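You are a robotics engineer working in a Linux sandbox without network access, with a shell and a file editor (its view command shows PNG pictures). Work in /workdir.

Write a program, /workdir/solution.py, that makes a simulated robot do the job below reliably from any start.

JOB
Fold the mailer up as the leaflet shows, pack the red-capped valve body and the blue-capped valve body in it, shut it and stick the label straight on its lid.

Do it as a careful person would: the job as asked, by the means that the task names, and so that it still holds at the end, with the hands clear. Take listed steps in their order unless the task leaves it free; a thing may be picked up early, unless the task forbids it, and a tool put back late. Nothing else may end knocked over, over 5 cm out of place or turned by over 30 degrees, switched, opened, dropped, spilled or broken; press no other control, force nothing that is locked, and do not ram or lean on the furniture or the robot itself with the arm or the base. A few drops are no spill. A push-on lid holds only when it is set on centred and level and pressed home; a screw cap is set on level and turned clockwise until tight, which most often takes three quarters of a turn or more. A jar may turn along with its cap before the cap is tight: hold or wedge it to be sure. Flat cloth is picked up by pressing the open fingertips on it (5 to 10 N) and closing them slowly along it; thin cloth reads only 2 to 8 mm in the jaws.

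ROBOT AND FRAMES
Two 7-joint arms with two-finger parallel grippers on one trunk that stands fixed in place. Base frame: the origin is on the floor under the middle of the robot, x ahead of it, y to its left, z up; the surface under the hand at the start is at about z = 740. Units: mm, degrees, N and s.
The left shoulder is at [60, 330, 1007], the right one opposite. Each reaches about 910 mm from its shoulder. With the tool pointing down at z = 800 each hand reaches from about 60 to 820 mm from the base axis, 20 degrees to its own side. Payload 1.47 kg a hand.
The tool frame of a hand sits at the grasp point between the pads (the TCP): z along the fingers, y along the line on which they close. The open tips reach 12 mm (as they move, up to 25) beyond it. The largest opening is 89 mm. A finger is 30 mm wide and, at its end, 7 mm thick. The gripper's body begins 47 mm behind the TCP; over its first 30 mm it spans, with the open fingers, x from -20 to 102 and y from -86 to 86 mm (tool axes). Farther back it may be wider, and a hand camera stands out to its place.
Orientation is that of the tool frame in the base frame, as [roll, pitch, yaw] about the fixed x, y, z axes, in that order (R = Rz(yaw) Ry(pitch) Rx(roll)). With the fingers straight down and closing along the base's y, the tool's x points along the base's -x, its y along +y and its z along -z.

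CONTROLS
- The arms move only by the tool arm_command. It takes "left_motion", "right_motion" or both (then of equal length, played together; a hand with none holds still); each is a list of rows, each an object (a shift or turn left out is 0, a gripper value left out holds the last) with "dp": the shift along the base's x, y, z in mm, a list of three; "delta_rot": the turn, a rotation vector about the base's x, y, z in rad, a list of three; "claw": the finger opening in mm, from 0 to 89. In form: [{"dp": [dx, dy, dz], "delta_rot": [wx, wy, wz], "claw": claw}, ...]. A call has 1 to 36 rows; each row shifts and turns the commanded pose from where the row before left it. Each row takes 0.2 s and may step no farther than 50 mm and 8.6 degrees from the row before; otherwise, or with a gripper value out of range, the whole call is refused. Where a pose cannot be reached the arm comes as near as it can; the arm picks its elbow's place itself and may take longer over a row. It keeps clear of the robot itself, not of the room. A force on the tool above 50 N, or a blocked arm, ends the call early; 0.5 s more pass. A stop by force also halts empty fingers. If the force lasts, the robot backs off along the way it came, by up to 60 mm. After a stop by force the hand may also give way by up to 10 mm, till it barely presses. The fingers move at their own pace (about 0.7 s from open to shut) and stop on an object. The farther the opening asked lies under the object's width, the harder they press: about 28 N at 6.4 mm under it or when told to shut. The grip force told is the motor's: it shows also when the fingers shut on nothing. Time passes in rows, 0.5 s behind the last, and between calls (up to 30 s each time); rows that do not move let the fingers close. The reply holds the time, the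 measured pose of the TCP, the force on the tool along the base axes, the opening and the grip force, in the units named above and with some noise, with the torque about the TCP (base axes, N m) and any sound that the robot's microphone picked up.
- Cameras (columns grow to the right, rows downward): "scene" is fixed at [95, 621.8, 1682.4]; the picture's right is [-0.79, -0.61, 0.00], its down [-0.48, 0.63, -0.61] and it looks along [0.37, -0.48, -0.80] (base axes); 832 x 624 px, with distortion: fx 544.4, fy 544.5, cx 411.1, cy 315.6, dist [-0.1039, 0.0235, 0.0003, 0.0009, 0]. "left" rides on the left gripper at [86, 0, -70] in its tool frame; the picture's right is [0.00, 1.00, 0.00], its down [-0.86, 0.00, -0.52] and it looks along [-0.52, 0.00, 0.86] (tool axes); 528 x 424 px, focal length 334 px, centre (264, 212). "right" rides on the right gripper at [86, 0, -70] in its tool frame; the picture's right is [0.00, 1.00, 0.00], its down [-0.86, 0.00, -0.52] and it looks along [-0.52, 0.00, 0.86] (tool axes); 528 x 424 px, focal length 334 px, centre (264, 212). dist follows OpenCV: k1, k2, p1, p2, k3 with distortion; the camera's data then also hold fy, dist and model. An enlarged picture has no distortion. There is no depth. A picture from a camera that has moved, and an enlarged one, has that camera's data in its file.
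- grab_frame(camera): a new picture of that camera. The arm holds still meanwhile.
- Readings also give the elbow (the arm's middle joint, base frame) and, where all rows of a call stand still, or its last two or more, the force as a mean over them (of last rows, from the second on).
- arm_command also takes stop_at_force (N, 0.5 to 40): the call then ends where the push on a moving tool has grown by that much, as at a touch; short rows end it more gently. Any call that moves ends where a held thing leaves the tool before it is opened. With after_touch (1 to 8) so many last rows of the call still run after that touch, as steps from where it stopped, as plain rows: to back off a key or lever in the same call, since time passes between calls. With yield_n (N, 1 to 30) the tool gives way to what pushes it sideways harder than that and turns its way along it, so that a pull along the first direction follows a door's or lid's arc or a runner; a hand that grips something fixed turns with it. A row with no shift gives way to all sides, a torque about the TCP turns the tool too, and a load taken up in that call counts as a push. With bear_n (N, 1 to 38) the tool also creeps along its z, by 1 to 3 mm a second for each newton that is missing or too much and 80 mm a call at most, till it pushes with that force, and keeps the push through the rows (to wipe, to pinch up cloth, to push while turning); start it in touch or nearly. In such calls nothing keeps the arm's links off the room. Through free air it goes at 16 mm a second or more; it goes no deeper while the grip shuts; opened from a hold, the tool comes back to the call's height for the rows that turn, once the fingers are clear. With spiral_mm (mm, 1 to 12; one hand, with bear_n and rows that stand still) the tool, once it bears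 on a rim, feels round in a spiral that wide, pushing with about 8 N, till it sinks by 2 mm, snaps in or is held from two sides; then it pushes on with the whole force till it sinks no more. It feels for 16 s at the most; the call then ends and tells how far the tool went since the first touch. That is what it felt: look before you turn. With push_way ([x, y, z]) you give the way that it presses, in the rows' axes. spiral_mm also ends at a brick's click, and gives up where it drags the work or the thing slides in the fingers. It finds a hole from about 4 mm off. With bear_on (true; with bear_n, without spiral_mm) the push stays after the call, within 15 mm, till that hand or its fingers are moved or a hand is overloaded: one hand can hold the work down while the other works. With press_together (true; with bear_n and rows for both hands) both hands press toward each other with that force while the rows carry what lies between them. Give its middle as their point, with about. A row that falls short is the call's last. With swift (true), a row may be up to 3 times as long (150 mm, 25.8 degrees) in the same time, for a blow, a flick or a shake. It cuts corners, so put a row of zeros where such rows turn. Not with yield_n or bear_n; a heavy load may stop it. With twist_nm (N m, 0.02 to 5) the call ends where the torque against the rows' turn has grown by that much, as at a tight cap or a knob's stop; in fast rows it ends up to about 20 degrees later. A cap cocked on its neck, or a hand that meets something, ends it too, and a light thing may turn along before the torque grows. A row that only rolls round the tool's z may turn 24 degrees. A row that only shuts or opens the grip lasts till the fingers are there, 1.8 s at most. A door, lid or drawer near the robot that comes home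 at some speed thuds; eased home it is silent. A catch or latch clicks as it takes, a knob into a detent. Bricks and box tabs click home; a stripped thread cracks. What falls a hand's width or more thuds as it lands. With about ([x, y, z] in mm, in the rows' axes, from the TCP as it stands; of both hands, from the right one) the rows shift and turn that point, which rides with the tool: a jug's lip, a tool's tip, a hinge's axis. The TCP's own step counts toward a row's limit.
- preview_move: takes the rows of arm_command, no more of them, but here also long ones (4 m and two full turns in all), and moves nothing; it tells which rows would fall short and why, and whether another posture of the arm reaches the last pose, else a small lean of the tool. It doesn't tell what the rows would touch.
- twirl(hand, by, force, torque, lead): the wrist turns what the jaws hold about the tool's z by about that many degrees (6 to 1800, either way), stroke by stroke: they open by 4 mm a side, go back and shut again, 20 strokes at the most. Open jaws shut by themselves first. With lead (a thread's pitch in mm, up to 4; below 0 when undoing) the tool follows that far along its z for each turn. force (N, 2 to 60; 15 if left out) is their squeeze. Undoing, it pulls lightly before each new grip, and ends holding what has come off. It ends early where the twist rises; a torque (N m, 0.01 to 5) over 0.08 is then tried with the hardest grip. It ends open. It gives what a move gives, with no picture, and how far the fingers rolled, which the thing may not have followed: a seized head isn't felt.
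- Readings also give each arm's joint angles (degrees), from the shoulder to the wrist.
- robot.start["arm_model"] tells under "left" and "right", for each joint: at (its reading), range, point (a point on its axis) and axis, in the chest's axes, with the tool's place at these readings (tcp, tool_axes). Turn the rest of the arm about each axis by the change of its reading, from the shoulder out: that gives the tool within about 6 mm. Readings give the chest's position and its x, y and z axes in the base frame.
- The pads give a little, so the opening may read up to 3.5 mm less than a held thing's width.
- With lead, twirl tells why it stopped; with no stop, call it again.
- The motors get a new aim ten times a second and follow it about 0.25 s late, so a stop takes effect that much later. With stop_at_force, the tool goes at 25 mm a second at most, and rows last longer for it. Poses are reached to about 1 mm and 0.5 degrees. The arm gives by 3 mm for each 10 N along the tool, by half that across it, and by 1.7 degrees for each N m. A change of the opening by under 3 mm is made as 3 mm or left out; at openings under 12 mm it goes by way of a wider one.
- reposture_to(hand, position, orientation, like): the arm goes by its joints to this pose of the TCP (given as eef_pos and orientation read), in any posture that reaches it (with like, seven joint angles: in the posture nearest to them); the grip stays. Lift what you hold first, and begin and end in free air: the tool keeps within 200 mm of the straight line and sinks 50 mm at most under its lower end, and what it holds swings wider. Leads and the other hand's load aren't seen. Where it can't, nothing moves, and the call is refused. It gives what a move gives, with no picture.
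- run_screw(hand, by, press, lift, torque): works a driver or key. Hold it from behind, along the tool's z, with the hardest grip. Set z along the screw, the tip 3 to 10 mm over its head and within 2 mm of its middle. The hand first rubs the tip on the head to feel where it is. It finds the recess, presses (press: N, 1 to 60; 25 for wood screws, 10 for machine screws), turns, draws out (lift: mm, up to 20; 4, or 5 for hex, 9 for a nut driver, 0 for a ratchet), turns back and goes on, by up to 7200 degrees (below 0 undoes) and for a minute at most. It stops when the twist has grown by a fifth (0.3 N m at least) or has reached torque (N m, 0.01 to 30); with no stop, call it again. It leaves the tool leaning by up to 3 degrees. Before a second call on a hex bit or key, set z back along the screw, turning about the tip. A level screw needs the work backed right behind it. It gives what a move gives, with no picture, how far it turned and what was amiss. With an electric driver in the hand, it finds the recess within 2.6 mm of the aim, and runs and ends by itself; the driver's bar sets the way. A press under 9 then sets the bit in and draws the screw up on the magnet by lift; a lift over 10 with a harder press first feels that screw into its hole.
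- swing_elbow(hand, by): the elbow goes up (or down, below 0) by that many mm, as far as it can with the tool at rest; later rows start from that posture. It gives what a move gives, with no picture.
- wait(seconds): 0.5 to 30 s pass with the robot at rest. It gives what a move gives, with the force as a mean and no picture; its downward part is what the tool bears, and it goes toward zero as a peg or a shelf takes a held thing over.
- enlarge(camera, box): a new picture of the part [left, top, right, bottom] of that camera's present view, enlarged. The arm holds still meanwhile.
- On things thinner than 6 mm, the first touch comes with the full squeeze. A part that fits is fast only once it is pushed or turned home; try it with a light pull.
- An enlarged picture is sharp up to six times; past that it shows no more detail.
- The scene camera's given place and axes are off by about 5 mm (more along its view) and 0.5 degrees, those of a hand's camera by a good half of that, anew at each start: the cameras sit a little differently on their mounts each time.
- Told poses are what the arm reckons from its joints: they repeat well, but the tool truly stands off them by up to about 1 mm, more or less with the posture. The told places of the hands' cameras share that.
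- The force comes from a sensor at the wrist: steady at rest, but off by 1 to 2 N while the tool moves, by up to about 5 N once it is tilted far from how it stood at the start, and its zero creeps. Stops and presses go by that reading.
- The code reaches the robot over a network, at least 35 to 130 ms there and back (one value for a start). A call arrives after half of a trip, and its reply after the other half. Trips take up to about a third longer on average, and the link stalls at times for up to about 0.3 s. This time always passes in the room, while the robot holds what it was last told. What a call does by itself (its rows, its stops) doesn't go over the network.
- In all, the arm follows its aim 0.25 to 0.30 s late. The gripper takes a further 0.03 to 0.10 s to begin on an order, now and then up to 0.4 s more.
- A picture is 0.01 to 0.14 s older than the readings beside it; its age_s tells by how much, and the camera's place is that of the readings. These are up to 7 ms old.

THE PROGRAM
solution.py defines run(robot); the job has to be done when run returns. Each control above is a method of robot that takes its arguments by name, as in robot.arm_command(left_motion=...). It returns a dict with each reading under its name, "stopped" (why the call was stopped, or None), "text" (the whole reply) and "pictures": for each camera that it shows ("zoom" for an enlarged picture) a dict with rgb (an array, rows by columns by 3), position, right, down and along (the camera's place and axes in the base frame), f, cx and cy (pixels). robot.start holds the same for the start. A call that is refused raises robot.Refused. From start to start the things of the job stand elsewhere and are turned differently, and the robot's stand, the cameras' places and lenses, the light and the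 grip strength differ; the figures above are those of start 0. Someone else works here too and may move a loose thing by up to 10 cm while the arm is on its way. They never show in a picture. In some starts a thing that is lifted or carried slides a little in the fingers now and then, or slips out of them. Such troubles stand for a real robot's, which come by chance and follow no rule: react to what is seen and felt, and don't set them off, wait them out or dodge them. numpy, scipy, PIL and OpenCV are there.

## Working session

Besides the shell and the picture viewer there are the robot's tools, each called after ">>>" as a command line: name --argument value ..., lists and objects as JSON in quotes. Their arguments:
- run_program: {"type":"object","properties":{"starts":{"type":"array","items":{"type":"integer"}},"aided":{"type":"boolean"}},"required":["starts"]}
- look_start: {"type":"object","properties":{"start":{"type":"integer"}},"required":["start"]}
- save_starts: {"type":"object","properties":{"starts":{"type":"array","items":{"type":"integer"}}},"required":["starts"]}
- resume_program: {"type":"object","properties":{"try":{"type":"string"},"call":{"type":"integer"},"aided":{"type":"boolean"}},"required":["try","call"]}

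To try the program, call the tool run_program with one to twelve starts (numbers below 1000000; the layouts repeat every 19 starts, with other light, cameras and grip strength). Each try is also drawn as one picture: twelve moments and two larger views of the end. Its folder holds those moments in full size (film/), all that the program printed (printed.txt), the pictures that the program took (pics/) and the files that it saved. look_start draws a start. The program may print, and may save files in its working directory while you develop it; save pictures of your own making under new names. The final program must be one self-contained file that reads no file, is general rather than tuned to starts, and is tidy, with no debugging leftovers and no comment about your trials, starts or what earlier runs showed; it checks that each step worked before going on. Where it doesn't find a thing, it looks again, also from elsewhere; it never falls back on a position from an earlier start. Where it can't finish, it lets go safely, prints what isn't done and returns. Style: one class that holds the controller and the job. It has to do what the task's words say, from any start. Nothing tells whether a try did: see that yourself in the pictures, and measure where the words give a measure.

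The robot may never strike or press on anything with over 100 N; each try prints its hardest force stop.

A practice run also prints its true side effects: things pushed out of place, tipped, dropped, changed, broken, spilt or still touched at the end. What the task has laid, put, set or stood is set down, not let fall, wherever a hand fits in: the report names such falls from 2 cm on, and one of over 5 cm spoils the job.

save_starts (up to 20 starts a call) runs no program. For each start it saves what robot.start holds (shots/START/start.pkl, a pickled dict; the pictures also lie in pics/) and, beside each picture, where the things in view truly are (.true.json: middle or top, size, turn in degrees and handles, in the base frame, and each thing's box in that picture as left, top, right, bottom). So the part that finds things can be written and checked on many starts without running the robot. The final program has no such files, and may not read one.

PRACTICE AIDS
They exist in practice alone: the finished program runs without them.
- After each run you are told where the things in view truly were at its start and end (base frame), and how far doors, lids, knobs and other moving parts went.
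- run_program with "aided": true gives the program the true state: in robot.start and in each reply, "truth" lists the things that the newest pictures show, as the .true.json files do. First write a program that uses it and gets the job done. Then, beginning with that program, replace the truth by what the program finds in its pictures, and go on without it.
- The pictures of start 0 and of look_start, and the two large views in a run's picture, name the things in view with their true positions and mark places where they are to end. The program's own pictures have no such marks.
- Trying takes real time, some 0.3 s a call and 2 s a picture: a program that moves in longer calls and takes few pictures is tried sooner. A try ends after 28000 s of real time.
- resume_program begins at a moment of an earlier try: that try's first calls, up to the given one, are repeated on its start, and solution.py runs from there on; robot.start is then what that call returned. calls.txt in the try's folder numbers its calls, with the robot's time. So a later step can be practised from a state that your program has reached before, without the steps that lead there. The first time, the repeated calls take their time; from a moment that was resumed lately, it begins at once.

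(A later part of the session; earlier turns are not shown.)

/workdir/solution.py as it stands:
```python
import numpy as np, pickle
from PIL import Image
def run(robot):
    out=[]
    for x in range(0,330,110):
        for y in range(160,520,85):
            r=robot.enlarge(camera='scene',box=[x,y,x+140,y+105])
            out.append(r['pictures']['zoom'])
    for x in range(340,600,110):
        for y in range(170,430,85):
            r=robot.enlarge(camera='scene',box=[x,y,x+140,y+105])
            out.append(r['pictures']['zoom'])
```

>>> run_program --starts '[7]'

```text
start 7: the program ran to its end; ended at 2 s after 27 calls; force stops 0; side effects: none; picture: runs/003_start7/film.png
truly, at the start (base frame, mm): mailer middle [497.0, -48.0, 741.0], turned -102.0 degrees; red-capped valve body middle [671.0, 189.0, 767.0], turned 8.0 degrees; mailer inside top [501.0, -48.0, 743.0], turned -102.0 degrees; blue-capped valve body middle [596.0, 313.0, 767.0], turned -9.0 degrees; label middle [658.0, -431.0, 815.0], turned -102.0 degrees; mailer right front ear middle [390.0, -153.0, 741.0], turned to -0.0 degrees (shut 90.0, open 0.0); mailer right outer wall middle [466.0, -190.0, 741.0], turned to -0.0 degrees (shut 90.0, open 0.0); mailer right wall top middle [458.0, -230.0, 741.0], turned to 0.0 degrees (shut 90.0, open 0.0); mailer front wall middle [415.0, -30.0, 741.0], turned to -0.0 degrees (shut 90.0, open 0.0); mailer right back ear middle [551.0, -187.0, 741.0], turned to 0.0 degrees (shut 90.0, open 0.0); mailer right inner wall middle [449.0, -269.0, 741.0], turned to 0.0 degrees (shut 90.0, open 0.0); mailer left front ear middle [443.0, 92.0, 741.0], turned to -0.0 degrees (shut 90.0, open 0.0); mailer left inner wall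 middle [545.0, 174.0, 741.0], turned to 0.0 degrees (shut 90.0, open 0.0); mailer left wall top middle [537.0, 135.0, 741.0], turned to 0.0 degrees (shut 90.0, open 0.0); mailer back wall middle [579.0, -65.0, 741.0], turned to -0.0 degrees (shut 90.0, open 0.0); mailer left outer wall middle [528.0, 95.0, 741.0], turned to -0.0 degrees (shut 90.0, open 0.0)
truly, at the end (base frame, mm): mailer middle [497.0, -48.0, 741.0], turned -102.0 degrees; red-capped valve body middle [671.0, 189.0, 767.0], turned 8.0 degrees; mailer inside top [501.0, -48.0, 743.0], turned -102.0 degrees; blue-capped valve body middle [596.0, 313.0, 767.0], turned -9.0 degrees; label middle [658.0, -431.0, 815.0], turned -102.0 degrees; mailer right front ear middle [390.0, -153.0, 741.0], turned to -0.0 degrees (shut 90.0, open 0.0); mailer right outer wall middle [466.0, -190.0, 741.0], turned to -0.0 degrees (shut 90.0, open 0.0); mailer right wall top middle [458.0, -230.0, 741.0], turned to 0.0 degrees (shut 90.0, open 0.0); mailer front wall middle [415.0, -30.0, 741.0], turned to -0.0 degrees (shut 90.0, open 0.0); mailer right back ear middle [551.0, -187.0, 741.0], turned to 0.0 degrees (shut 90.0, open 0.0); mailer right inner wall middle [449.0, -269.0, 741.0], turned to 0.0 degrees (shut 90.0, open 0.0); mailer left front ear middle [443.0, 92.0, 741.0], turned to -0.0 degrees (shut 90.0, open 0.0); mailer left inner wall middle [545.0, 174.0, 741.0], turned to 0.0 degrees (shut 90.0, open 0.0); mailer left wall top middle [537.0, 135.0, 741.0], turned to 0.0 degrees (shut 90.0, open 0.0); mailer back wall middle [579.0, -65.0, 741.0], turned to -0.0 degrees (shut 90.0, open 0.0); mailer left outer wall middle [528.0, 95.0, 741.0], turned to -0.0 degrees (shut 90.0, open 0.0)
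truly, parts that move: mailer right front ear turns from 90 (shut) to 0 (open) degrees: -0 at the start, -0 to -0 on the way, -0 at the end; mailer right outer wall turns from 90 (shut) to 0 (open) degrees: -0 at the start, -0 to -0 on the way, -0 at the end; mailer right wall top turns from 90 (shut) to 0 (open) degrees: 0 at the start, 0 to 0 on the way, 0 at the end; mailer front wall turns from 90 (shut) to 0 (open) degrees: -0 at the start, -0 to -0 on the way, -0 at the end; mailer right back ear turns from 90 (shut) to 0 (open) degrees: 0 at the start, 0 to 0 on the way, 0 at the end; mailer right inner wall turns from 90 (shut) to 0 (open) degrees: 0 at the start, 0 to 0 on the way, 0 at the end; mailer left front ear turns from 90 (shut) to 0 (open) degrees: -0 at the start, -0 to -0 on the way, -0 at the end; mailer left inner wall turns from 90 (shut) to 0 (open) degrees: 0 at the start, 0 to 0 on the way, 0 at the end
```

```bash
cd /workdir; mkdir -p dev; cat > dev/u.py <<'E'
import json,glob,numpy as np,cv2,os
from PIL import Image
def load(p):
    c=json.load(open(p.replace('.png','.json')))
    c={k:(np.array(v) if isinstance(v,list) else v) for k,v in c.items()}
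    c['rgb']=np.array(Image.open(p).convert('RGB'))
    return c
def proj(c,P):
    P=np.asarray(P,float)-c['position']
    z=P@c['along']; x=P@c['right']/z; y=P@c['down']/z
    if 'dist' in c:
        k1,k2,p1,p2,k3=c['dist']; r=x*x+y*y; g=1+k1*r+k2*r*r+k3*r**3
        x,y=x*g+2*p1*x*y+p2*(r+2*x*x), y*g+p1*(r+2*y*y)+2*p2*x*y
    return np.stack([c['f']*x+c['cx'],c.get('fy',c['f'])*y+c['cy']],-1),z
def ray(c,u,v):
    d=c['along']+c['right']*(u-c['cx'])/c['f']+c['down']*(v-c['cy'])/c['f']
    return d/np.linalg.norm(d)
def hit(c,u,v,z):
    d=ray(c,u,v); return c['position']+d*(z-c['position'][2])/d[2]
def ortho(cs,o,ex,ey,xr,yr,s):
    X,Y=np.meshgrid(np.arange(xr[0],xr[1],1/s),np.arange(yr[0],yr[1],1/s))
    P=np.asarray(o)+X[...,None]*np.asarray(ex)+Y[...,None]*np.asarray(ey)
    out=np.zeros(X.shape+(3,),np.uint8)
    for c in cs:
        uv,z=proj(c,P); h,w=c['rgb'].shape[:2]
        ok=(uv[...,0]>1)&(uv[...,0]<w-2)&(uv[...,1]>1)&(uv[...,1]<h-2)&(z>0)
        im=cv2.remap(c['rgb'],uv[...,0].astype('f4'),uv[...,1].astype('f4'),cv2.INTER_CUBIC)
        out[ok]=im[ok]
    return out
E
python3 - <<'E'
import sys; sys.path.insert(0,'/workdir/dev')
from u import *
cs=[load(p) for p in sorted(glob.glob('/workdir/runs/003_start7/pics/*zoom.png'))]
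a=load('/workdir/runs/002_start7/pics/001_zoom.png')
# leaflet corners in a
q=np.float32([[13,258],[408,33],[546,277],[246,546]])
W,H=2400,1500
Hm=cv2.getPerspectiveTransform(np.float32([[0,0],[W,0],[W,H],[0,H]]),q)
X,Y=np.meshgrid(np.arange(W),np.arange(H))
p=cv2.perspectiveTransform(np.stack([X,Y],-1).astype('f4'),Hm)
P=a['position']+1000*(a['along']+a['right']*((p[...,0]-a['cx'])/a['f'])[...,None]+a['down']*((p[...,1]-a['cy'])/a['f'])[...,None])
out=np.zeros((H,W,3),np.uint8)
for c in cs[:15]:
    uv,z=proj(c,P); h,w=c['rgb'].shape[:2]
    ok=(uv[...,0]>1)&(uv[...,0]<w-2)&(uv[...,1]>1)&(uv[...,1]<h-2)
    im=cv2.remap(c['rgb'],uv[...,0].astype('f4'),uv[...,1].astype('f4'),cv2.INTER_CUBIC); out[ok]=im[ok]
out=np.clip(out*1.6,0,255).astype('u1')
Image.fromarray(out).resize((1920,1200),Image.LANCZOS).save('/tmp/leaf.png')
E
```

```text
(no output)
```

View /tmp/leaf.png

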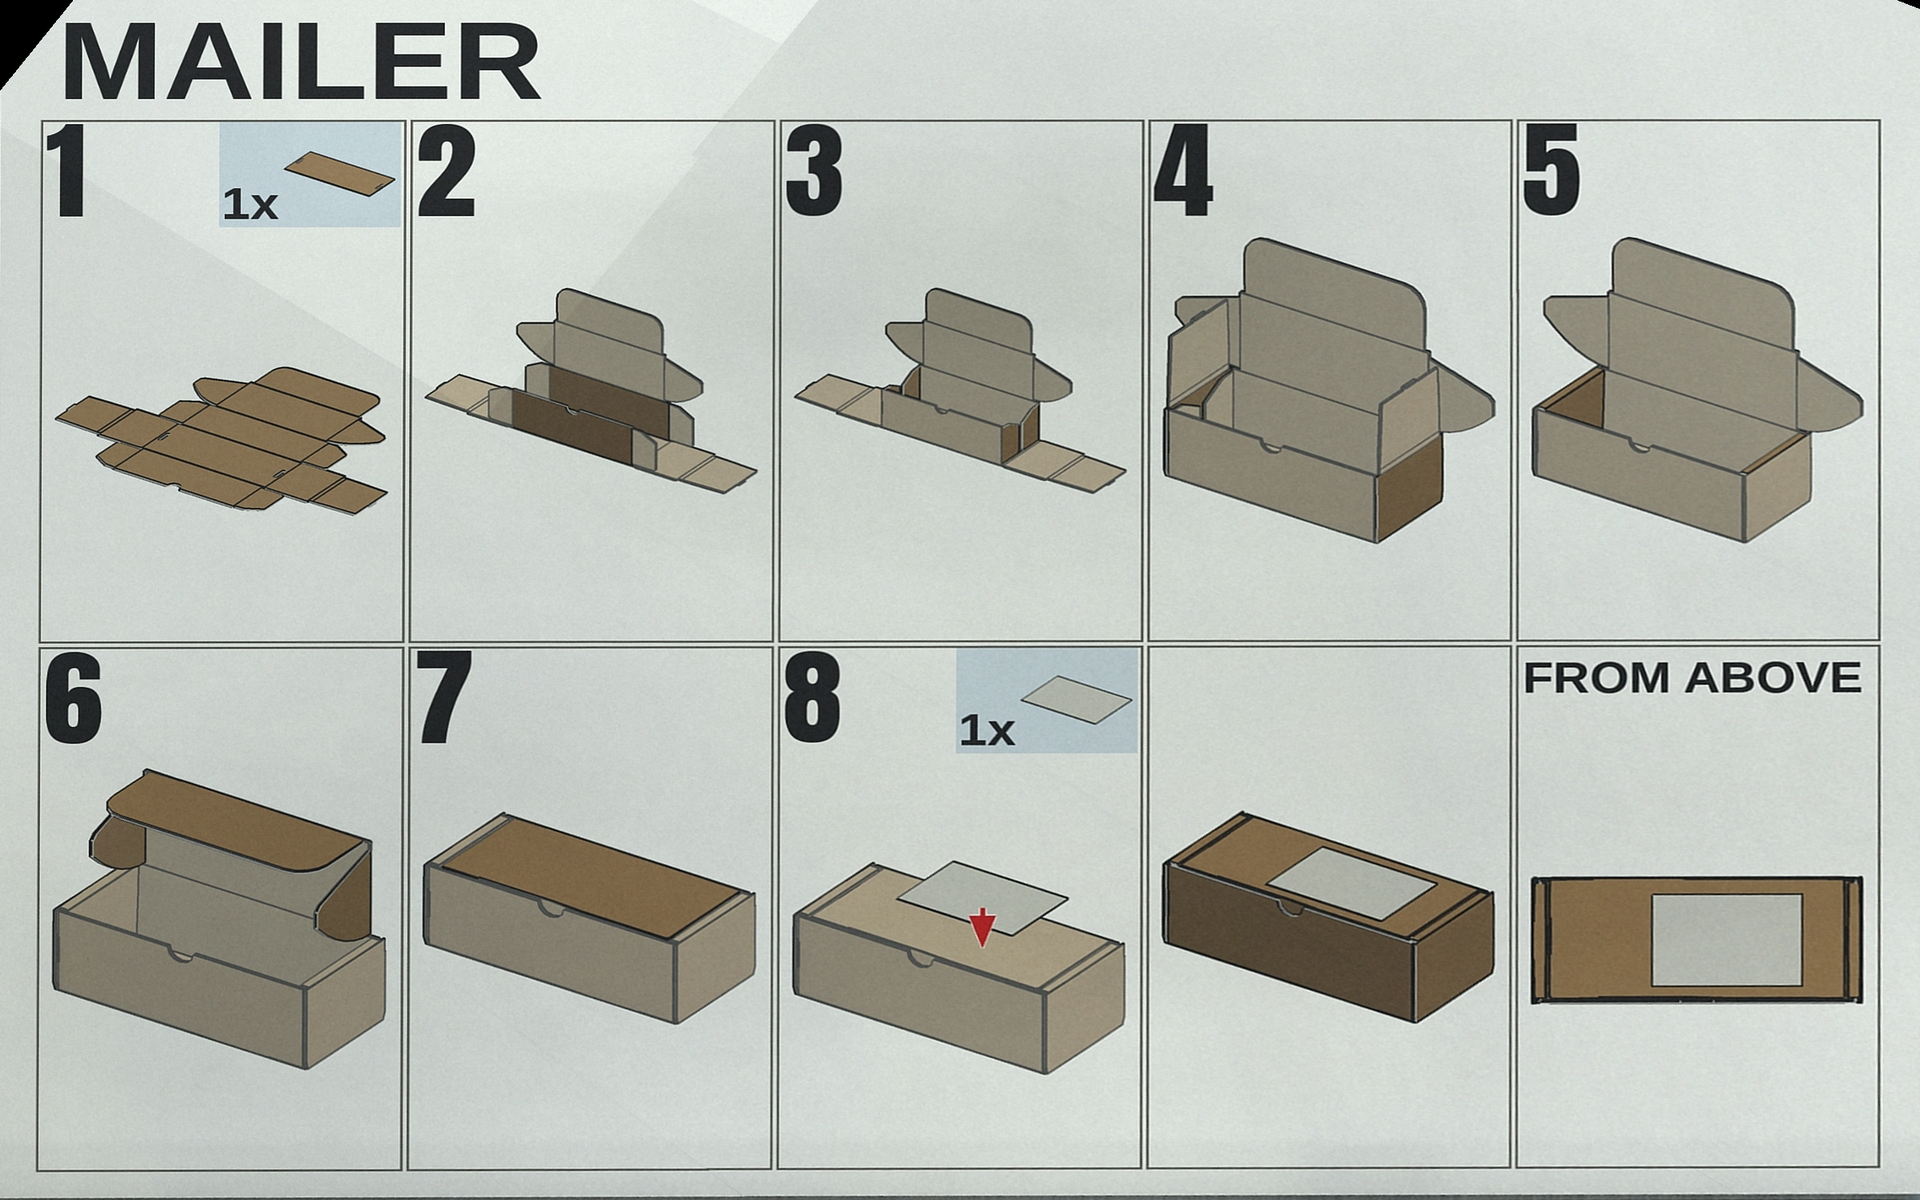

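```bash
cd /workdir; cat > dev/base.py <<'E'
import numpy as np, math, time
from scipy.spatial.transform import Rotation as Rot
from PIL import Image
np.set_printoptions(precision=1,suppress=True,linewidth=160)
def V(*a): return np.array(a,float)
def unit(v): v=np.asarray(v,float); return v/np.linalg.norm(v)
def axes(z,x):
    z=unit(z); x=unit(np.asarray(x,float)-z*np.dot(z,x)); return np.column_stack([x,np.cross(z,x),z])
def rot(ax,deg): return Rot.from_rotvec(unit(ax)*math.radians(deg)).as_matrix()
DOWN=axes([0,0,-1],[-1,0,0])
class B:
    def __init__(s,robot):
        s.robot=robot; s.r=robot.start; s.T={}; s.note(s.r)
        s.cmd={h:s.pose(h) for h in('left','right')}
    def note(s,r):
        if 'left_eef_pos' in r: s.r=r
        for t in r.get('truth') or []: s.T[t['name']]=t
        return r
    def pose(s,h): return np.array(s.r[h+'_eef_pos'],float),Rot.from_euler('xyz',s.r[h+'_orientation'],degrees=True).as_matrix()
    def go(s,step=40,turn=8,**kw):
        """left=[(p,R,claw),...]"""
        paths={h:kw.pop(h) for h in('left','right') if h in kw}
        paths={h:(p if isinstance(p,list) else [p]) for h,p in paths.items()}
        n=max(len(p) for p in paths.values()); rows={h:[] for h in paths}
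        cur=dict(s.cmd)
        for i in range(n):
            seg={}
            for h,p in paths.items():
                w=p[min(i,len(p)-1)]; P=cur[h][0] if w[0] is None else np.asarray(w[0],float); R=cur[h][1] if w[1] is None else w[1]
                seg[h]=(P-cur[h][0],Rot.from_matrix(R@cur[h][1].T).as_rotvec(),w[2] if len(w)>2 else None); cur[h]=(P,R)
            k=max(1,*[math.ceil(max(np.linalg.norm(d)/step,np.degrees(np.linalg.norm(w))/turn)) for d,w,_ in seg.values()])
            for h,(d,w,c) in seg.items():
                for j in range(k):
                    row={'dp':(d/k).tolist(),'delta_rot':(w/k).tolist()}
                    if c is not None: row['claw']=float(c)
                    rows[h].append(row)
        N=len(next(iter(rows.values())))
        for a in range(0,N,36):
            r=s.note(s.robot.arm_command(**{h+'_motion':rows[h][a:a+36] for h in rows},**kw))
            if r['stopped']:
                print('STOP',r['stopped'])
                for h in paths: s.cmd[h]=s.pose(h)
                return r
        for h in paths:
            s.cmd[h]=cur[h]
            e=s.pose(h)[0]-cur[h][0]
            if np.linalg.norm(e)>4: print('off',h,e)
        return r
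    def pic(s,cam,box=None):
        r=s.robot.enlarge(camera=cam,box=box) if box else s.robot.grab_frame(camera=cam)
        for t in r.get('truth') or []: s.T[t['name']]=t
        return r['pictures']['zoom' if box else cam]
    def ang(s,tag=''):
        print(tag,'t=%.0f'%s.r['t'],s.T['mailer']['centre'],s.T['mailer']['yaw'],s.T['mailer']['tilt'],{''.join(w[0] for w in n.split()[1:]):t['now'] for n,t in sorted(s.T.items()) if 'now' in t and abs(t['now'])>0.6})
    def F(s,h): return np.array(s.r[h+'_wrist_force'])
E
cat > dev/e1.py <<'E'
def run(robot):
    b=B(robot)
    m=b.T['mailer']; c=V(*m['centre'])
    Rv=rot([0,1,0],31.1)@DOWN
    t0=time.time()
    r=b.go(left=(V(300,450,1050),None),right=(V(c[0]+30,c[1],1100),Rv))
    print(time.time()-t0, r['text'], list(r.keys()), list(r['pictures'].keys()))
    b.pic('right')
    for x in (0,176,352):
        for y in (0,141,283):
            b.pic('right',[x,y,x+176,y+141])
    b.pic('scene')
    for n,t in b.T.items(): print(t)
    # label feeder
    l=V(*b.T['label']['centre'])
    b.go(right=(l+V(-30,0,120),DOWN)); b.pic('right')
    b.go(right=(l+V(-50,0,60),rot([0,1,0],-35)@DOWN)); b.pic('right')
    b.go(right=(l+V(0,60,100),rot([0,0,1],-80)@rot([0,1,0],-30)@DOWN)); b.pic('right')
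    # grippers
    b.go(right=(V(480,-100,950),DOWN),left=(V(450,120,960),rot([0,0,1],-90)@rot([0,1,0],-59)@DOWN))
    b.pic('left')
    b.go(right=(None,rot([0,0,1],-90)@DOWN)); b.pic('left')
    for w in (45,0):
        b.go(right=[(None,None,w)]*5); b.pic('left')
    b.go(right=(None,DOWN)); b.pic('left')
E
cat > dev/mk <<'E'
#!/bin/bash
cd /workdir/dev; cat "$@" > ../solution.py; python3 -m py_compile ../solution.py
E
chmod +x dev/mk; dev/mk base.py e1.py
```

```text
(no output)
```

>>> run_program --starts '[0]' --aided true

```text
start 0: the program ran to its end; ended at 25 s after 28 calls; force stops 0; side effects: none; picture: runs/004_start0/film.png
truly, at the start (base frame, mm): mailer middle [433.0, -18.0, 741.0], turned -91.0 degrees; red-capped valve body middle [501.0, 235.0, 767.0], turned 120.0 degrees; mailer inside top [437.0, -18.0, 743.0], turned -91.0 degrees; blue-capped valve body middle [385.0, 436.0, 767.0], turned 178.0 degrees; label middle [450.0, -371.0, 815.0], turned -93.0 degrees; mailer left inner wall middle [438.0, 209.0, 741.0], turned to -0.0 degrees (shut 90.0, open 0.0); mailer left wall top middle [437.0, 169.0, 741.0], turned to -0.0 degrees (shut 90.0, open 0.0); mailer right outer wall middle [429.0, -164.0, 741.0], turned to -0.0 degrees (shut 90.0, open 0.0); mailer left outer wall middle [436.0, 128.0, 741.0], turned to -0.0 degrees (shut 90.0, open 0.0); mailer right back ear middle [512.0, -145.0, 741.0], turned to 0.0 degrees (shut 90.0, open 0.0); mailer right wall top middle [428.0, -204.0, 741.0], turned to 0.0 degrees (shut 90.0, open 0.0); mailer left front ear middle [353.0, 110.0, 741.0], turned to -0.0 degrees (shut 90.0, open 0.0); mailer right front ear middle [347.0, -141.0, 741.0], turned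 to -0.0 degrees (shut 90.0, open 0.0); mailer right inner wall middle [427.0, -244.0, 741.0], turned to 0.0 degrees (shut 90.0, open 0.0); mailer left back ear middle [518.0, 106.0, 741.0], turned to 0.0 degrees (shut 90.0, open 0.0); mailer back wall middle [517.0, -20.0, 741.0], turned to -0.0 degrees (shut 90.0, open 0.0)
truly, at the end (base frame, mm): mailer middle [433.0, -18.0, 741.0], turned -91.0 degrees; red-capped valve body middle [501.0, 235.0, 767.0], turned 120.0 degrees; mailer inside top [437.0, -18.0, 743.0], turned -91.0 degrees; blue-capped valve body middle [385.0, 436.0, 767.0], turned 178.0 degrees; label middle [450.0, -371.0, 815.0], turned -93.0 degrees; mailer right outer wall middle [429.0, -164.0, 741.0], turned to -0.0 degrees (shut 90.0, open 0.0); mailer right back ear middle [512.0, -145.0, 741.0], turned to 0.0 degrees (shut 90.0, open 0.0); mailer right wall top middle [428.0, -204.0, 741.0], turned to 0.0 degrees (shut 90.0, open 0.0); mailer right inner wall middle [427.0, -244.0, 741.0], turned to 0.0 degrees (shut 90.0, open 0.0); mailer right front ear middle [347.0, -141.0, 741.0], turned to -0.0 degrees (shut 90.0, open 0.0); mailer right lid wing middle [594.0, -146.0, 741.0], turned to 0.0 degrees (shut 90.0, open 0.0); mailer back wall middle [517.0, -20.0, 741.0], turned to -0.0 degrees (shut 90.0, open 0.0); mailer left inner wall middle [438.0, 209.0, 741.0], turned to -0.0 degrees (shut 90.0, open 0.0); mailer left wall top middle [437.0, 169.0, 741.0], turned to -0.0 degrees (shut 90.0, open 0.0); label feeder middle [498.0, -374.0, 777.0], turned -93.0 degrees; mailer front wall middle [349.0, -16.0, 741.0], turned to -0.0 degrees (shut 90.0, open 0.0)
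truly, parts that move: mailer left inner wall turns from 90 (shut) to 0 (open) degrees: -0 at the start, -0 to -0 on the way, -0 at the end; mailer left wall top turns from 90 (shut) to 0 (open) degrees: -0 at the start, -0 to -0 on the way, -0 at the end; mailer right outer wall turns from 90 (shut) to 0 (open) degrees: -0 at the start, -0 to -0 on the way, -0 at the end; mailer left outer wall turns from 90 (shut) to 0 (open) degrees: -0 at the start, -0 to -0 on the way, -0 at the end; mailer right back ear turns from 90 (shut) to 0 (open) degrees: 0 at the start, 0 to 0 on the way, 0 at the end; mailer right wall top turns from 90 (shut) to 0 (open) degrees: 0 at the start, 0 to 0 on the way, 0 at the end; mailer left front ear turns from 90 (shut) to 0 (open) degrees: -0 at the start, -0 to -0 on the way, -0 at the end; mailer right front ear turns from 90 (shut) to 0 (open) degrees: -0 at the start, -0 to -0 on the way, -0 at the end
pivot': [435.0, 91.0, 741.0], 'now': -0.0, 'shut_open': [90.0, 0.0]}
{'name': 'mailer right back ear', 'centre': [512.0, -145.0, 741.0], 'handles': [[508.0, -159.0, 741.0]], 'moves': 'turns', 'axis': [-1.0, 0.02, 0.0], 'pivot': [515.0, -125.0, 741.0], 'now': 0.0, 'shut_open': [90.0, 0.0]}
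{'name': 'mailer right wall top', 'centre': [428.0, -204.0, 741.0], 'moves': 'turns', 'axis': [-1.0, 0.02, 0.0], 'pivot': [428.0, -201.0, 741.0], 'now': 0.0, 'shut_open': [90.0, 0.0]}
{'name': 'mailer left front ear', 'centre': [353.0, 110.0, 741.0], 'handles': [[357.0, 124.0, 741.0]], 'moves': 'turns', 'axis': [1.0, -0.02, 0.0], 'pivot': [351.0, 89.0, 741.0], 'now': -0.0, 'shut_open': [90.0, 0.0]}
{'name': 'mailer right front ear', 'centre': [347.0, -141.0, 741.0], 'handles': [[350.0, -155.0, 741.0]], 'moves': 'turns', 'axis': [-1.0, 0.02, 0.0], 'pivot': [345.0, -120.0, 741.0], 'now': -0.0, 'shut_open': [90.0, 0.0]}
{'name': 'mailer right inner wall', 'centre': [427.0, -244.0, 741.0], 'handles': [[426.0, -274.0, 741.0]], 'moves': 'turns', 'axis': [-1.0, 0.02, 0.0], 'pivot': [428.0, -208.0, 741.0], 'now': 0.0, 'shut_open': [90.0, 0.0]}
{'name': 'mailer left back ear', 'centre': [518.0, 106.0, 741.0], 'handles': [[515.0, 120.0, 741.0]], 'moves': 'turns', 'axis': [1.0, -0.02, 0.0], 'pivot': [520.0, 85.0, 741.0], 'now': 0.0, 'shut_open': [90.0, 0.0]}
{'name': 'mailer back wall', 'centre': [517.0, -20.0, 741.0], 'moves': 'turns', 'axis': [-0.02, -1.0, 0.0], 'pivot': [479.0, -19.0, 741.0], 'now': -0.0, 'shut_open': [90.0, 0.0]}
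{'name': 'mailer front wall', 'centre': [349.0, -16.0, 741.0], 'moves': 'turns', 'axis': [0.02, 1.0, 0.0], 'pivot': [386.0, -16.0, 741.0], 'now': -0.0, 'shut_open': [90.0, 0.0]}
{'name': 'mailer lid', 'centre': [599.0, -22.0, 741.0], 'moves': 'turns', 'axis': [-0.02, -1.0, 0.0], 'pivot': [554.0, -21.0, 741.0], 'now': -0.0, 'shut_open': [90.0, 0.0]}
{'name': 'mailer left lid wing', 'centre': [600.0, 102.0, 741.0], 'handles': [[609.0, 133.0, 741.0]], 'moves': 'turns', 'axis': [1.0, -0.02, 0.0], 'pivot': [600.0, 75.0, 741.0], 'now': 0.0, 'shut_open': [90.0, 0.0]}
{'name': 'mailer right lid wing', 'centre': [594.0, -146.0, 741.0], 'handles': [[596.0, -177.0, 741.0]], 'moves': 'turns', 'axis': [-1.0, 0.02, 0.0], 'pivot': [595.0, -119.0, 741.0], 'now': 0.0, 'shut_open': [90.0, 0.0]}
off left [-53.3 114.9  32.5]
off right [ -9.4 -59.4  -9.8]
off right [ -9.3 -59.6 -10.3]
off right [ -9.5 -59.5 -10.2]
off right [ -9.5 -59.5 -10.2]
off right [ -9.8 -59.9 -10. ]
```

```bash
cd /workdir; head -c 1500 runs/004_start0/printed.txt; echo; grep -i -E "feeder|tuck|flap" runs/004_start0/printed.txt; ls runs/004_start0/pics | grep png | tr '\n' ' '; cat runs/004_start0/calls.txt | tr '\n' ';'
python3 - <<'E'
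import sys; sys.path.insert(0,'/workdir/dev')
from u import *
cs=[load(p) for p in sorted(glob.glob('/workdir/runs/004_start0/pics/*zoom.png'))]
a=np.radians(-1.3)
v=np.array([np.cos(a),np.sin(a),0]); u=np.array([np.sin(a),-np.cos(a),0])
im=ortho(cs,[432.6,-17.6,743],u,-v,(-290,290),(-290,140),3)
Image.fromarray(im).save('/tmp/o.png')
E
```

```text
0.761390209197998 t: 2.8
left_eef_pos: [300.9, 449.7, 1050.7]
left_orientation: [180.0, 0.0, 180.0]
left_wrist_force: [-0.2, -0.1, 0.4]
left_moment: [0.02, -0.03, 0.0]
left_width: 88.9
left_gripper_force: 0.0
left_joint angles: [38.4, -60.7, -37.4, 135.7, -32.4, 97.7, -166.9]
left_elbow: [-105.0, 500.9, 1186.9]
right_eef_pos: [462.8, -18.7, 1099.9]
right_orientation: [-179.8, -31.0, 180.0]
right_wrist_force: [-0.6, -0.6, 1.1]
right_moment: [0.08, -0.16, -0.04]
right_width: 88.9
right_gripper_force: 0.0
right_joint angles: [38.4, 41.0, -23.5, 38.2, 31.2, 130.6, -149.0]
right_elbow: [252.0, -204.1, 1197.0]
left joints allow a turn about the tool's z of: [60.0, -360.0]
right joints allow a turn about the tool's z of: [330.0, -30.0]
chest position: [0.0, 0.1, 1007.0]
chest axes: [[1.0, 0.0, 0.0], [0.0, 1.0, 0.0], [0.0, 0.0, 1.0]] ['stopped', 'text', 't', 'left_eef_pos', 'left_orientation', 'left_wrist_force', 'left_moment', 'left_width', 'left_gripper_force', 'left_joint angles', 'left_elbow', 'right_eef_pos', 'right_orientation', 'right_wrist_force', 'right_moment', 'right_width', 'right_gripper_force', 'right_joint angles', 'right_elbow', "left joints allow a turn about the tool's z of", "right joints allow a turn about the tool's z of", 'chest position', 'chest axes', 'truth', 'pictures'] []
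{'name': 'mailer', 'centre': [433.0, -18.0, 741.0], 'size': [216.0, 93.0, 3.0], 'yaw': -91.0, 'tilt': 0, 'foot_top_z': [740.0, 743.0]}
{'name': 'red-capped valve body', 'centre': [501.0, 2
000_left.png 000_right.png 000_scene.png 002_right.png 003_zoom.png 004_zoom.png 005_zoom.png 006_zoom.png 007_zoom.png 008_zoom.png 009_zoom.png 010_zoom.png 011_zoom.png 012_scene.png 014_right.png 016_right.png 019_right.png 021_left.png 024_left.png 026_left.png 028_left.png 031_left.png 1 2.8 s arm_command;2 2.8 s grab_frame;3 2.9 s enlarge;4 3.0 s enlarge;5 3.0 s enlarge;6 3.1 s enlarge;7 3.1 s enlarge;8 3.2 s enlarge;9 3.3 s enlarge;10 3.3 s enlarge;11 3.4 s enlarge;12 3.5 s grab_frame;13 6.1 s arm_command;14 6.1 s grab_frame;15 7.8 s arm_command;16 7.9 s grab_frame;17 10.8 s arm_command;18 10.9 s grab_frame;19 14.3 s arm_command;20 14.3 s grab_frame;21 17.4 s arm_command;22 17.5 s grab_frame;23 19.4 s arm_command;24 19.5 s grab_frame;25 21.5 s arm_command;26 21.5 s grab_frame;27 24.7 s arm_command;28 24.7 s grab_frame;
```

View /tmp/o.png

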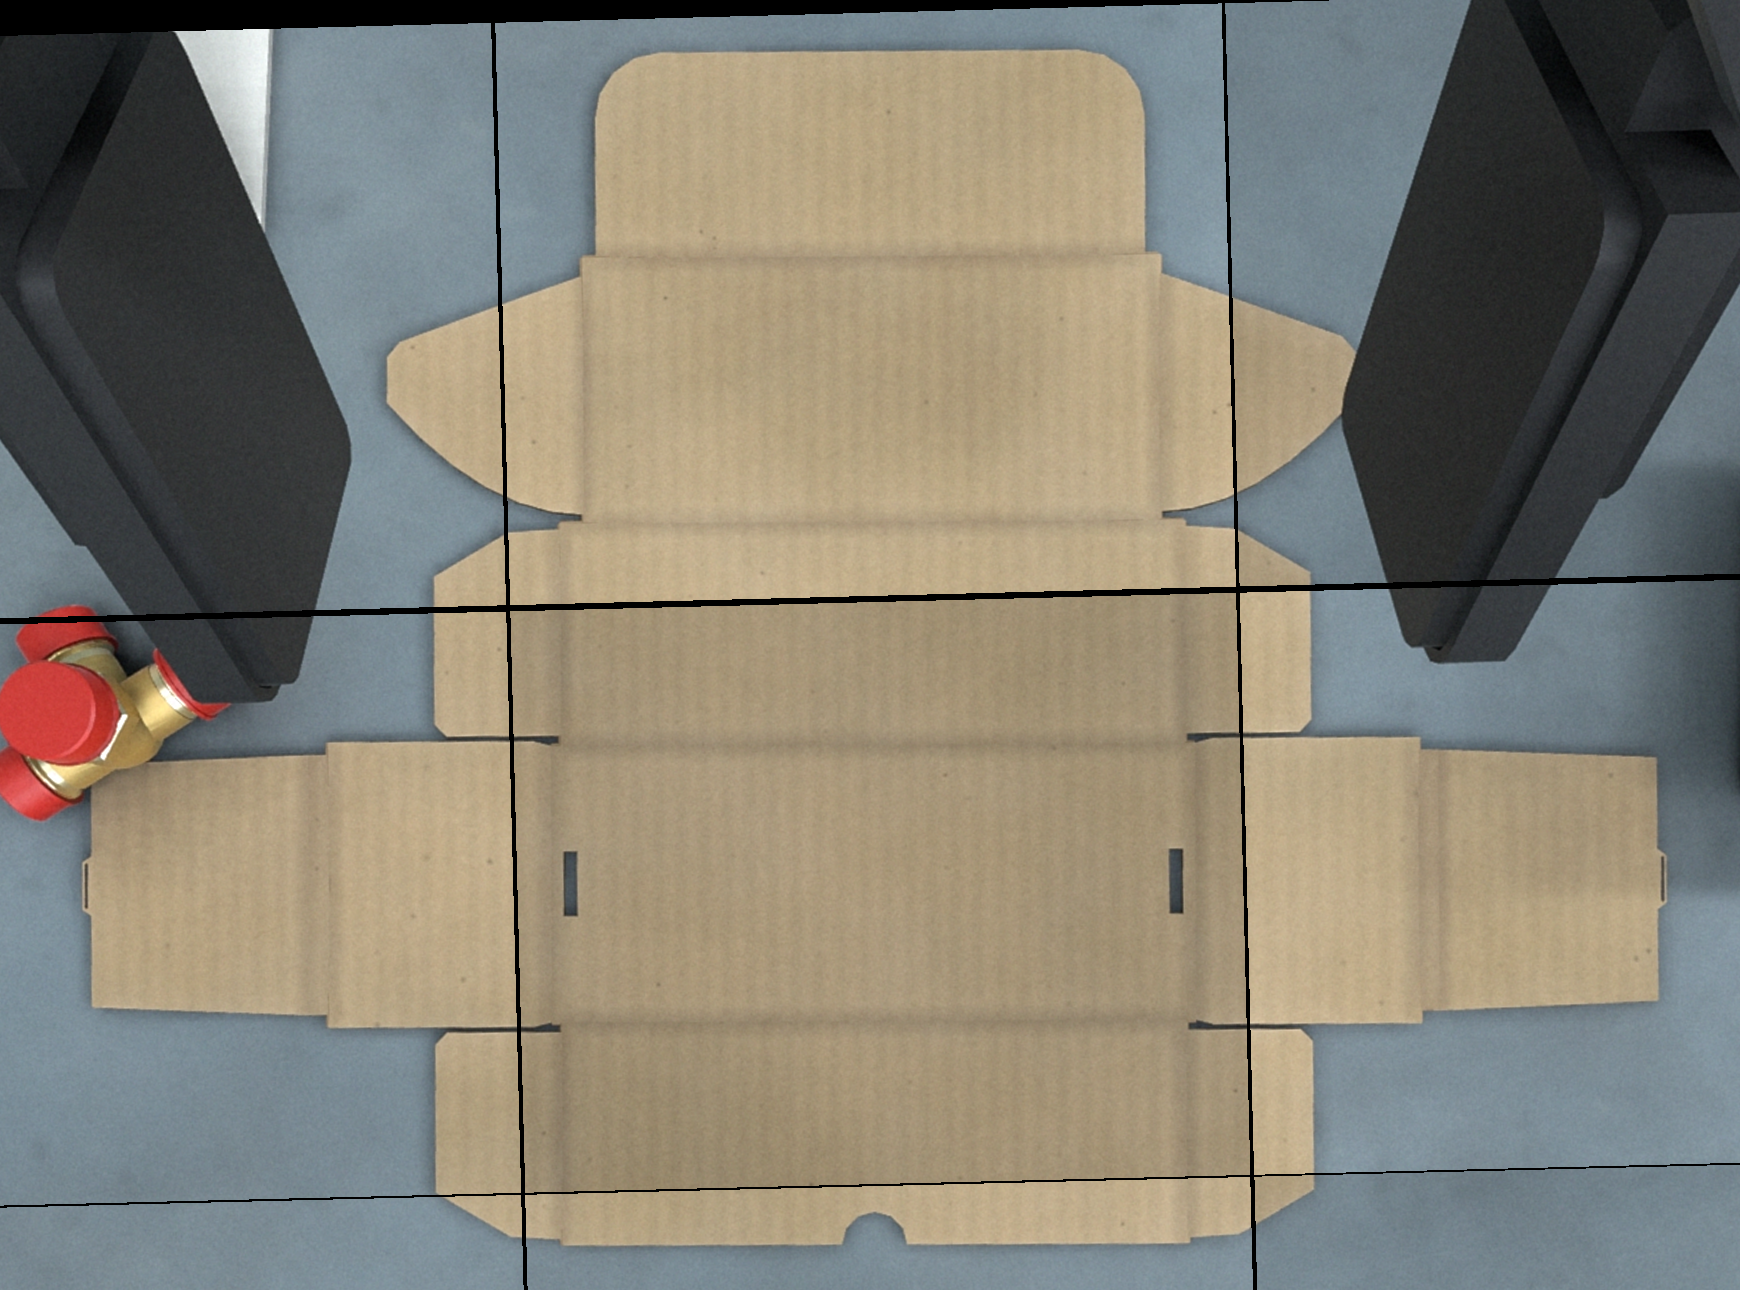

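```bash
cd /workdir; cat > dev/mont.py <<'E'
import sys
from PIL import Image
def mont(fs,out,cols=3,w=None,gain=1):
    ims=[Image.open(f).convert('RGB') for f in fs]
    w=w or ims[0].width; h=int(w*ims[0].height/ims[0].width)
    rows=(len(ims)+cols-1)//cols
    W=Image.new('RGB',(w*cols,h*rows))
    for j,im in enumerate(ims): W.paste(im.resize((w,h),Image.LANCZOS).point(lambda v:min(255,int(255*(v/255)**(1/gain)))),((j%cols)*w,(j//cols)*h))
    W.save(out)
if __name__=='__main__':
    mont(sys.argv[4:],'/tmp/m.png',int(sys.argv[1]),int(sys.argv[2]),float(sys.argv[3]))
E
cd runs/004_start0/pics; python3 ../../../dev/mont.py 3 528 1.4 012_scene.png 014_right.png 016_right.png 019_right.png 021_left.png 024_left.png 026_left.png 028_left.png 031_left.png
```

```text
(no output)
```

View /tmp/m.png

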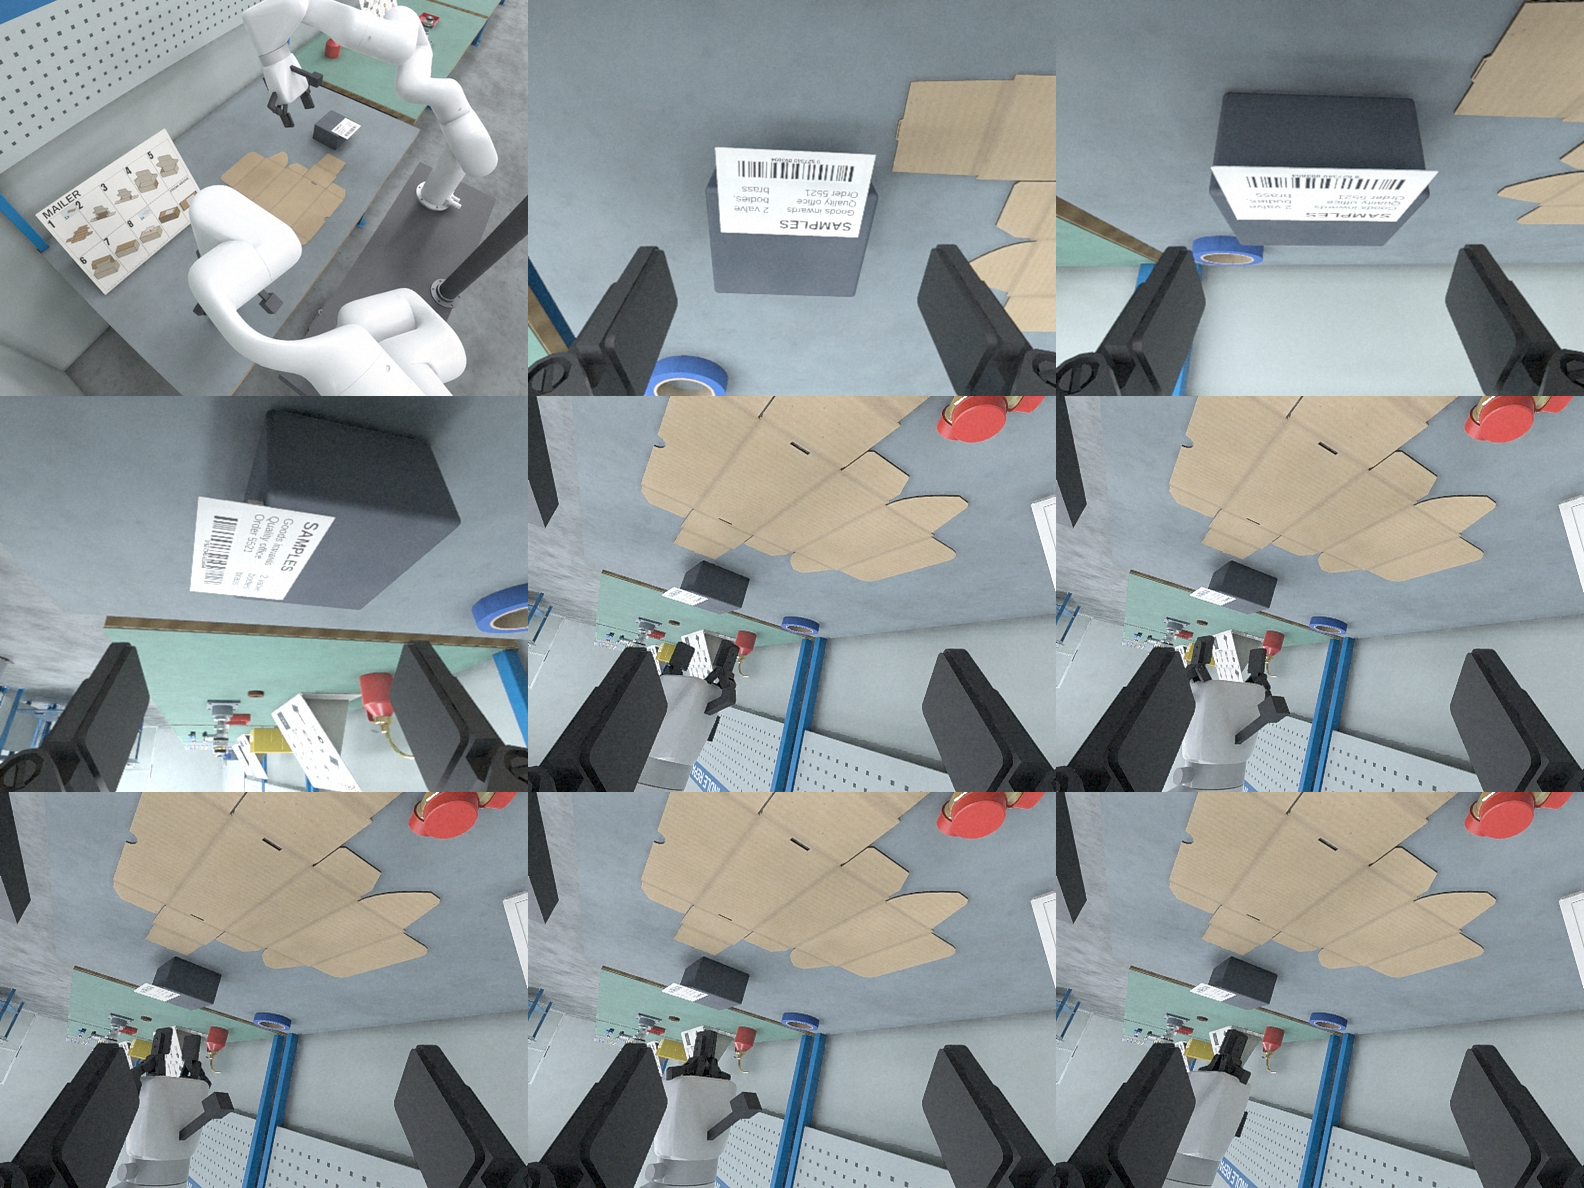

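```bash
cd /workdir; cat >> dev/base.py <<'E'
    def frame(s):
        m=s.T['mailer']; a=math.radians(m['yaw']); s.M=rot([0,0,1],m['yaw']); s.c=V(m['centre'][0],m['centre'][1],740)
    def W(s,u,v,z): return s.c+s.M@V(u,v,z)
    def D(s,u,v,z): return s.M@V(u,v,z)
    def L(s,p): return s.M.T@(np.asarray(p)-s.c)
    def at(s,p,R,pt,claw=None): return (np.asarray(p)-R@np.asarray(pt,float),R,claw)
    def pt(s,h,pt): p,R=s.pose(h); return s.L(p+R@np.asarray(pt,float))
    def look(s,tag='',cam='scene'):
        s.pic(cam); s.ang(tag)
def tipz(w): return 59.098+math.sqrt(55**2-(w/2-9)**2)+61-150
E
cat > dev/e2.py <<'E'
def run(robot):
    b=B(robot); b.frame()
    # holder
    Rl=axes(b.D(0.5,0,-1),b.D(0,1,0))
    Rr=axes(b.D(0,0.14,-1),b.D(-1,0,0))
    sg=1 if (Rr[:,1]@b.D(0,-1,0))>0 else -1
    Rr=axes(b.D(0,0.14,-1),b.D(1,0,0))
    sg=-sg
    pt=V(0,sg*44.5,12.1)
    b.go(left=[(V(450,200,1000),rot([0,0,1],90)@DOWN,0),(V(450,200,950),rot([0,0,1],170)@DOWN,0)],right=[(V(400,-200,1000),rot([0,0,1],-100)@DOWN),(V(400,-200,1000),rot([0,0,1],-200)@DOWN)])
    b.go(left=b.at(b.W(-70,25,20),Rl,[0,0,24.4],0),right=b.at(b.W(60,-130,30),Rr,pt,89))
    print(b.r['text'])
    r=b.go(left=b.at(b.W(-70,25,-5),Rl,[0,0,24.4]),step=4,stop_at_force=4); print(b.pt('left',[0,0,24.4]),b.F('left'))
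    r=b.go(left=[(None,None)]*5,bear_n=12,push_way=[0,0,-1],bear_on=True); print(r['text'][:300]); print(b.pt('left',[0,0,24.4]),b.F('left'))
    r=b.go(right=b.at(b.W(60,-130,-5),Rr,pt),step=3,stop_at_force=3); print(b.pt('right',pt),b.F('right'))
    z=b.pt('right',pt)[2]
    for i in range(4):
        b.go(right=(b.cmd['right'][0]+V(0,0,0.4),None)); print(b.pt('right',pt),b.F('right'))
    b.look('before')
    z=b.pt('right',pt)[2]
    r=b.go(right=b.at(b.W(60,-115,z),Rr,pt),step=2,stop_at_force=3); print(b.pt('right',pt),b.F('right'))
    b.look('touch')
    for i in range(3):
        r=b.go(right=(b.cmd['right'][0]+V(0,0,6),None),step=1.5,bear_n=3,push_way=b.D(0,1,0).tolist()); b.cmd['right']=b.pose('right'); print(b.pt('right',pt),b.F('right'))
        b.look('lift')
    b.pic('right'); b.pic('left')
E
dev/mk base.py e2.py
```

```text
(no output)
```

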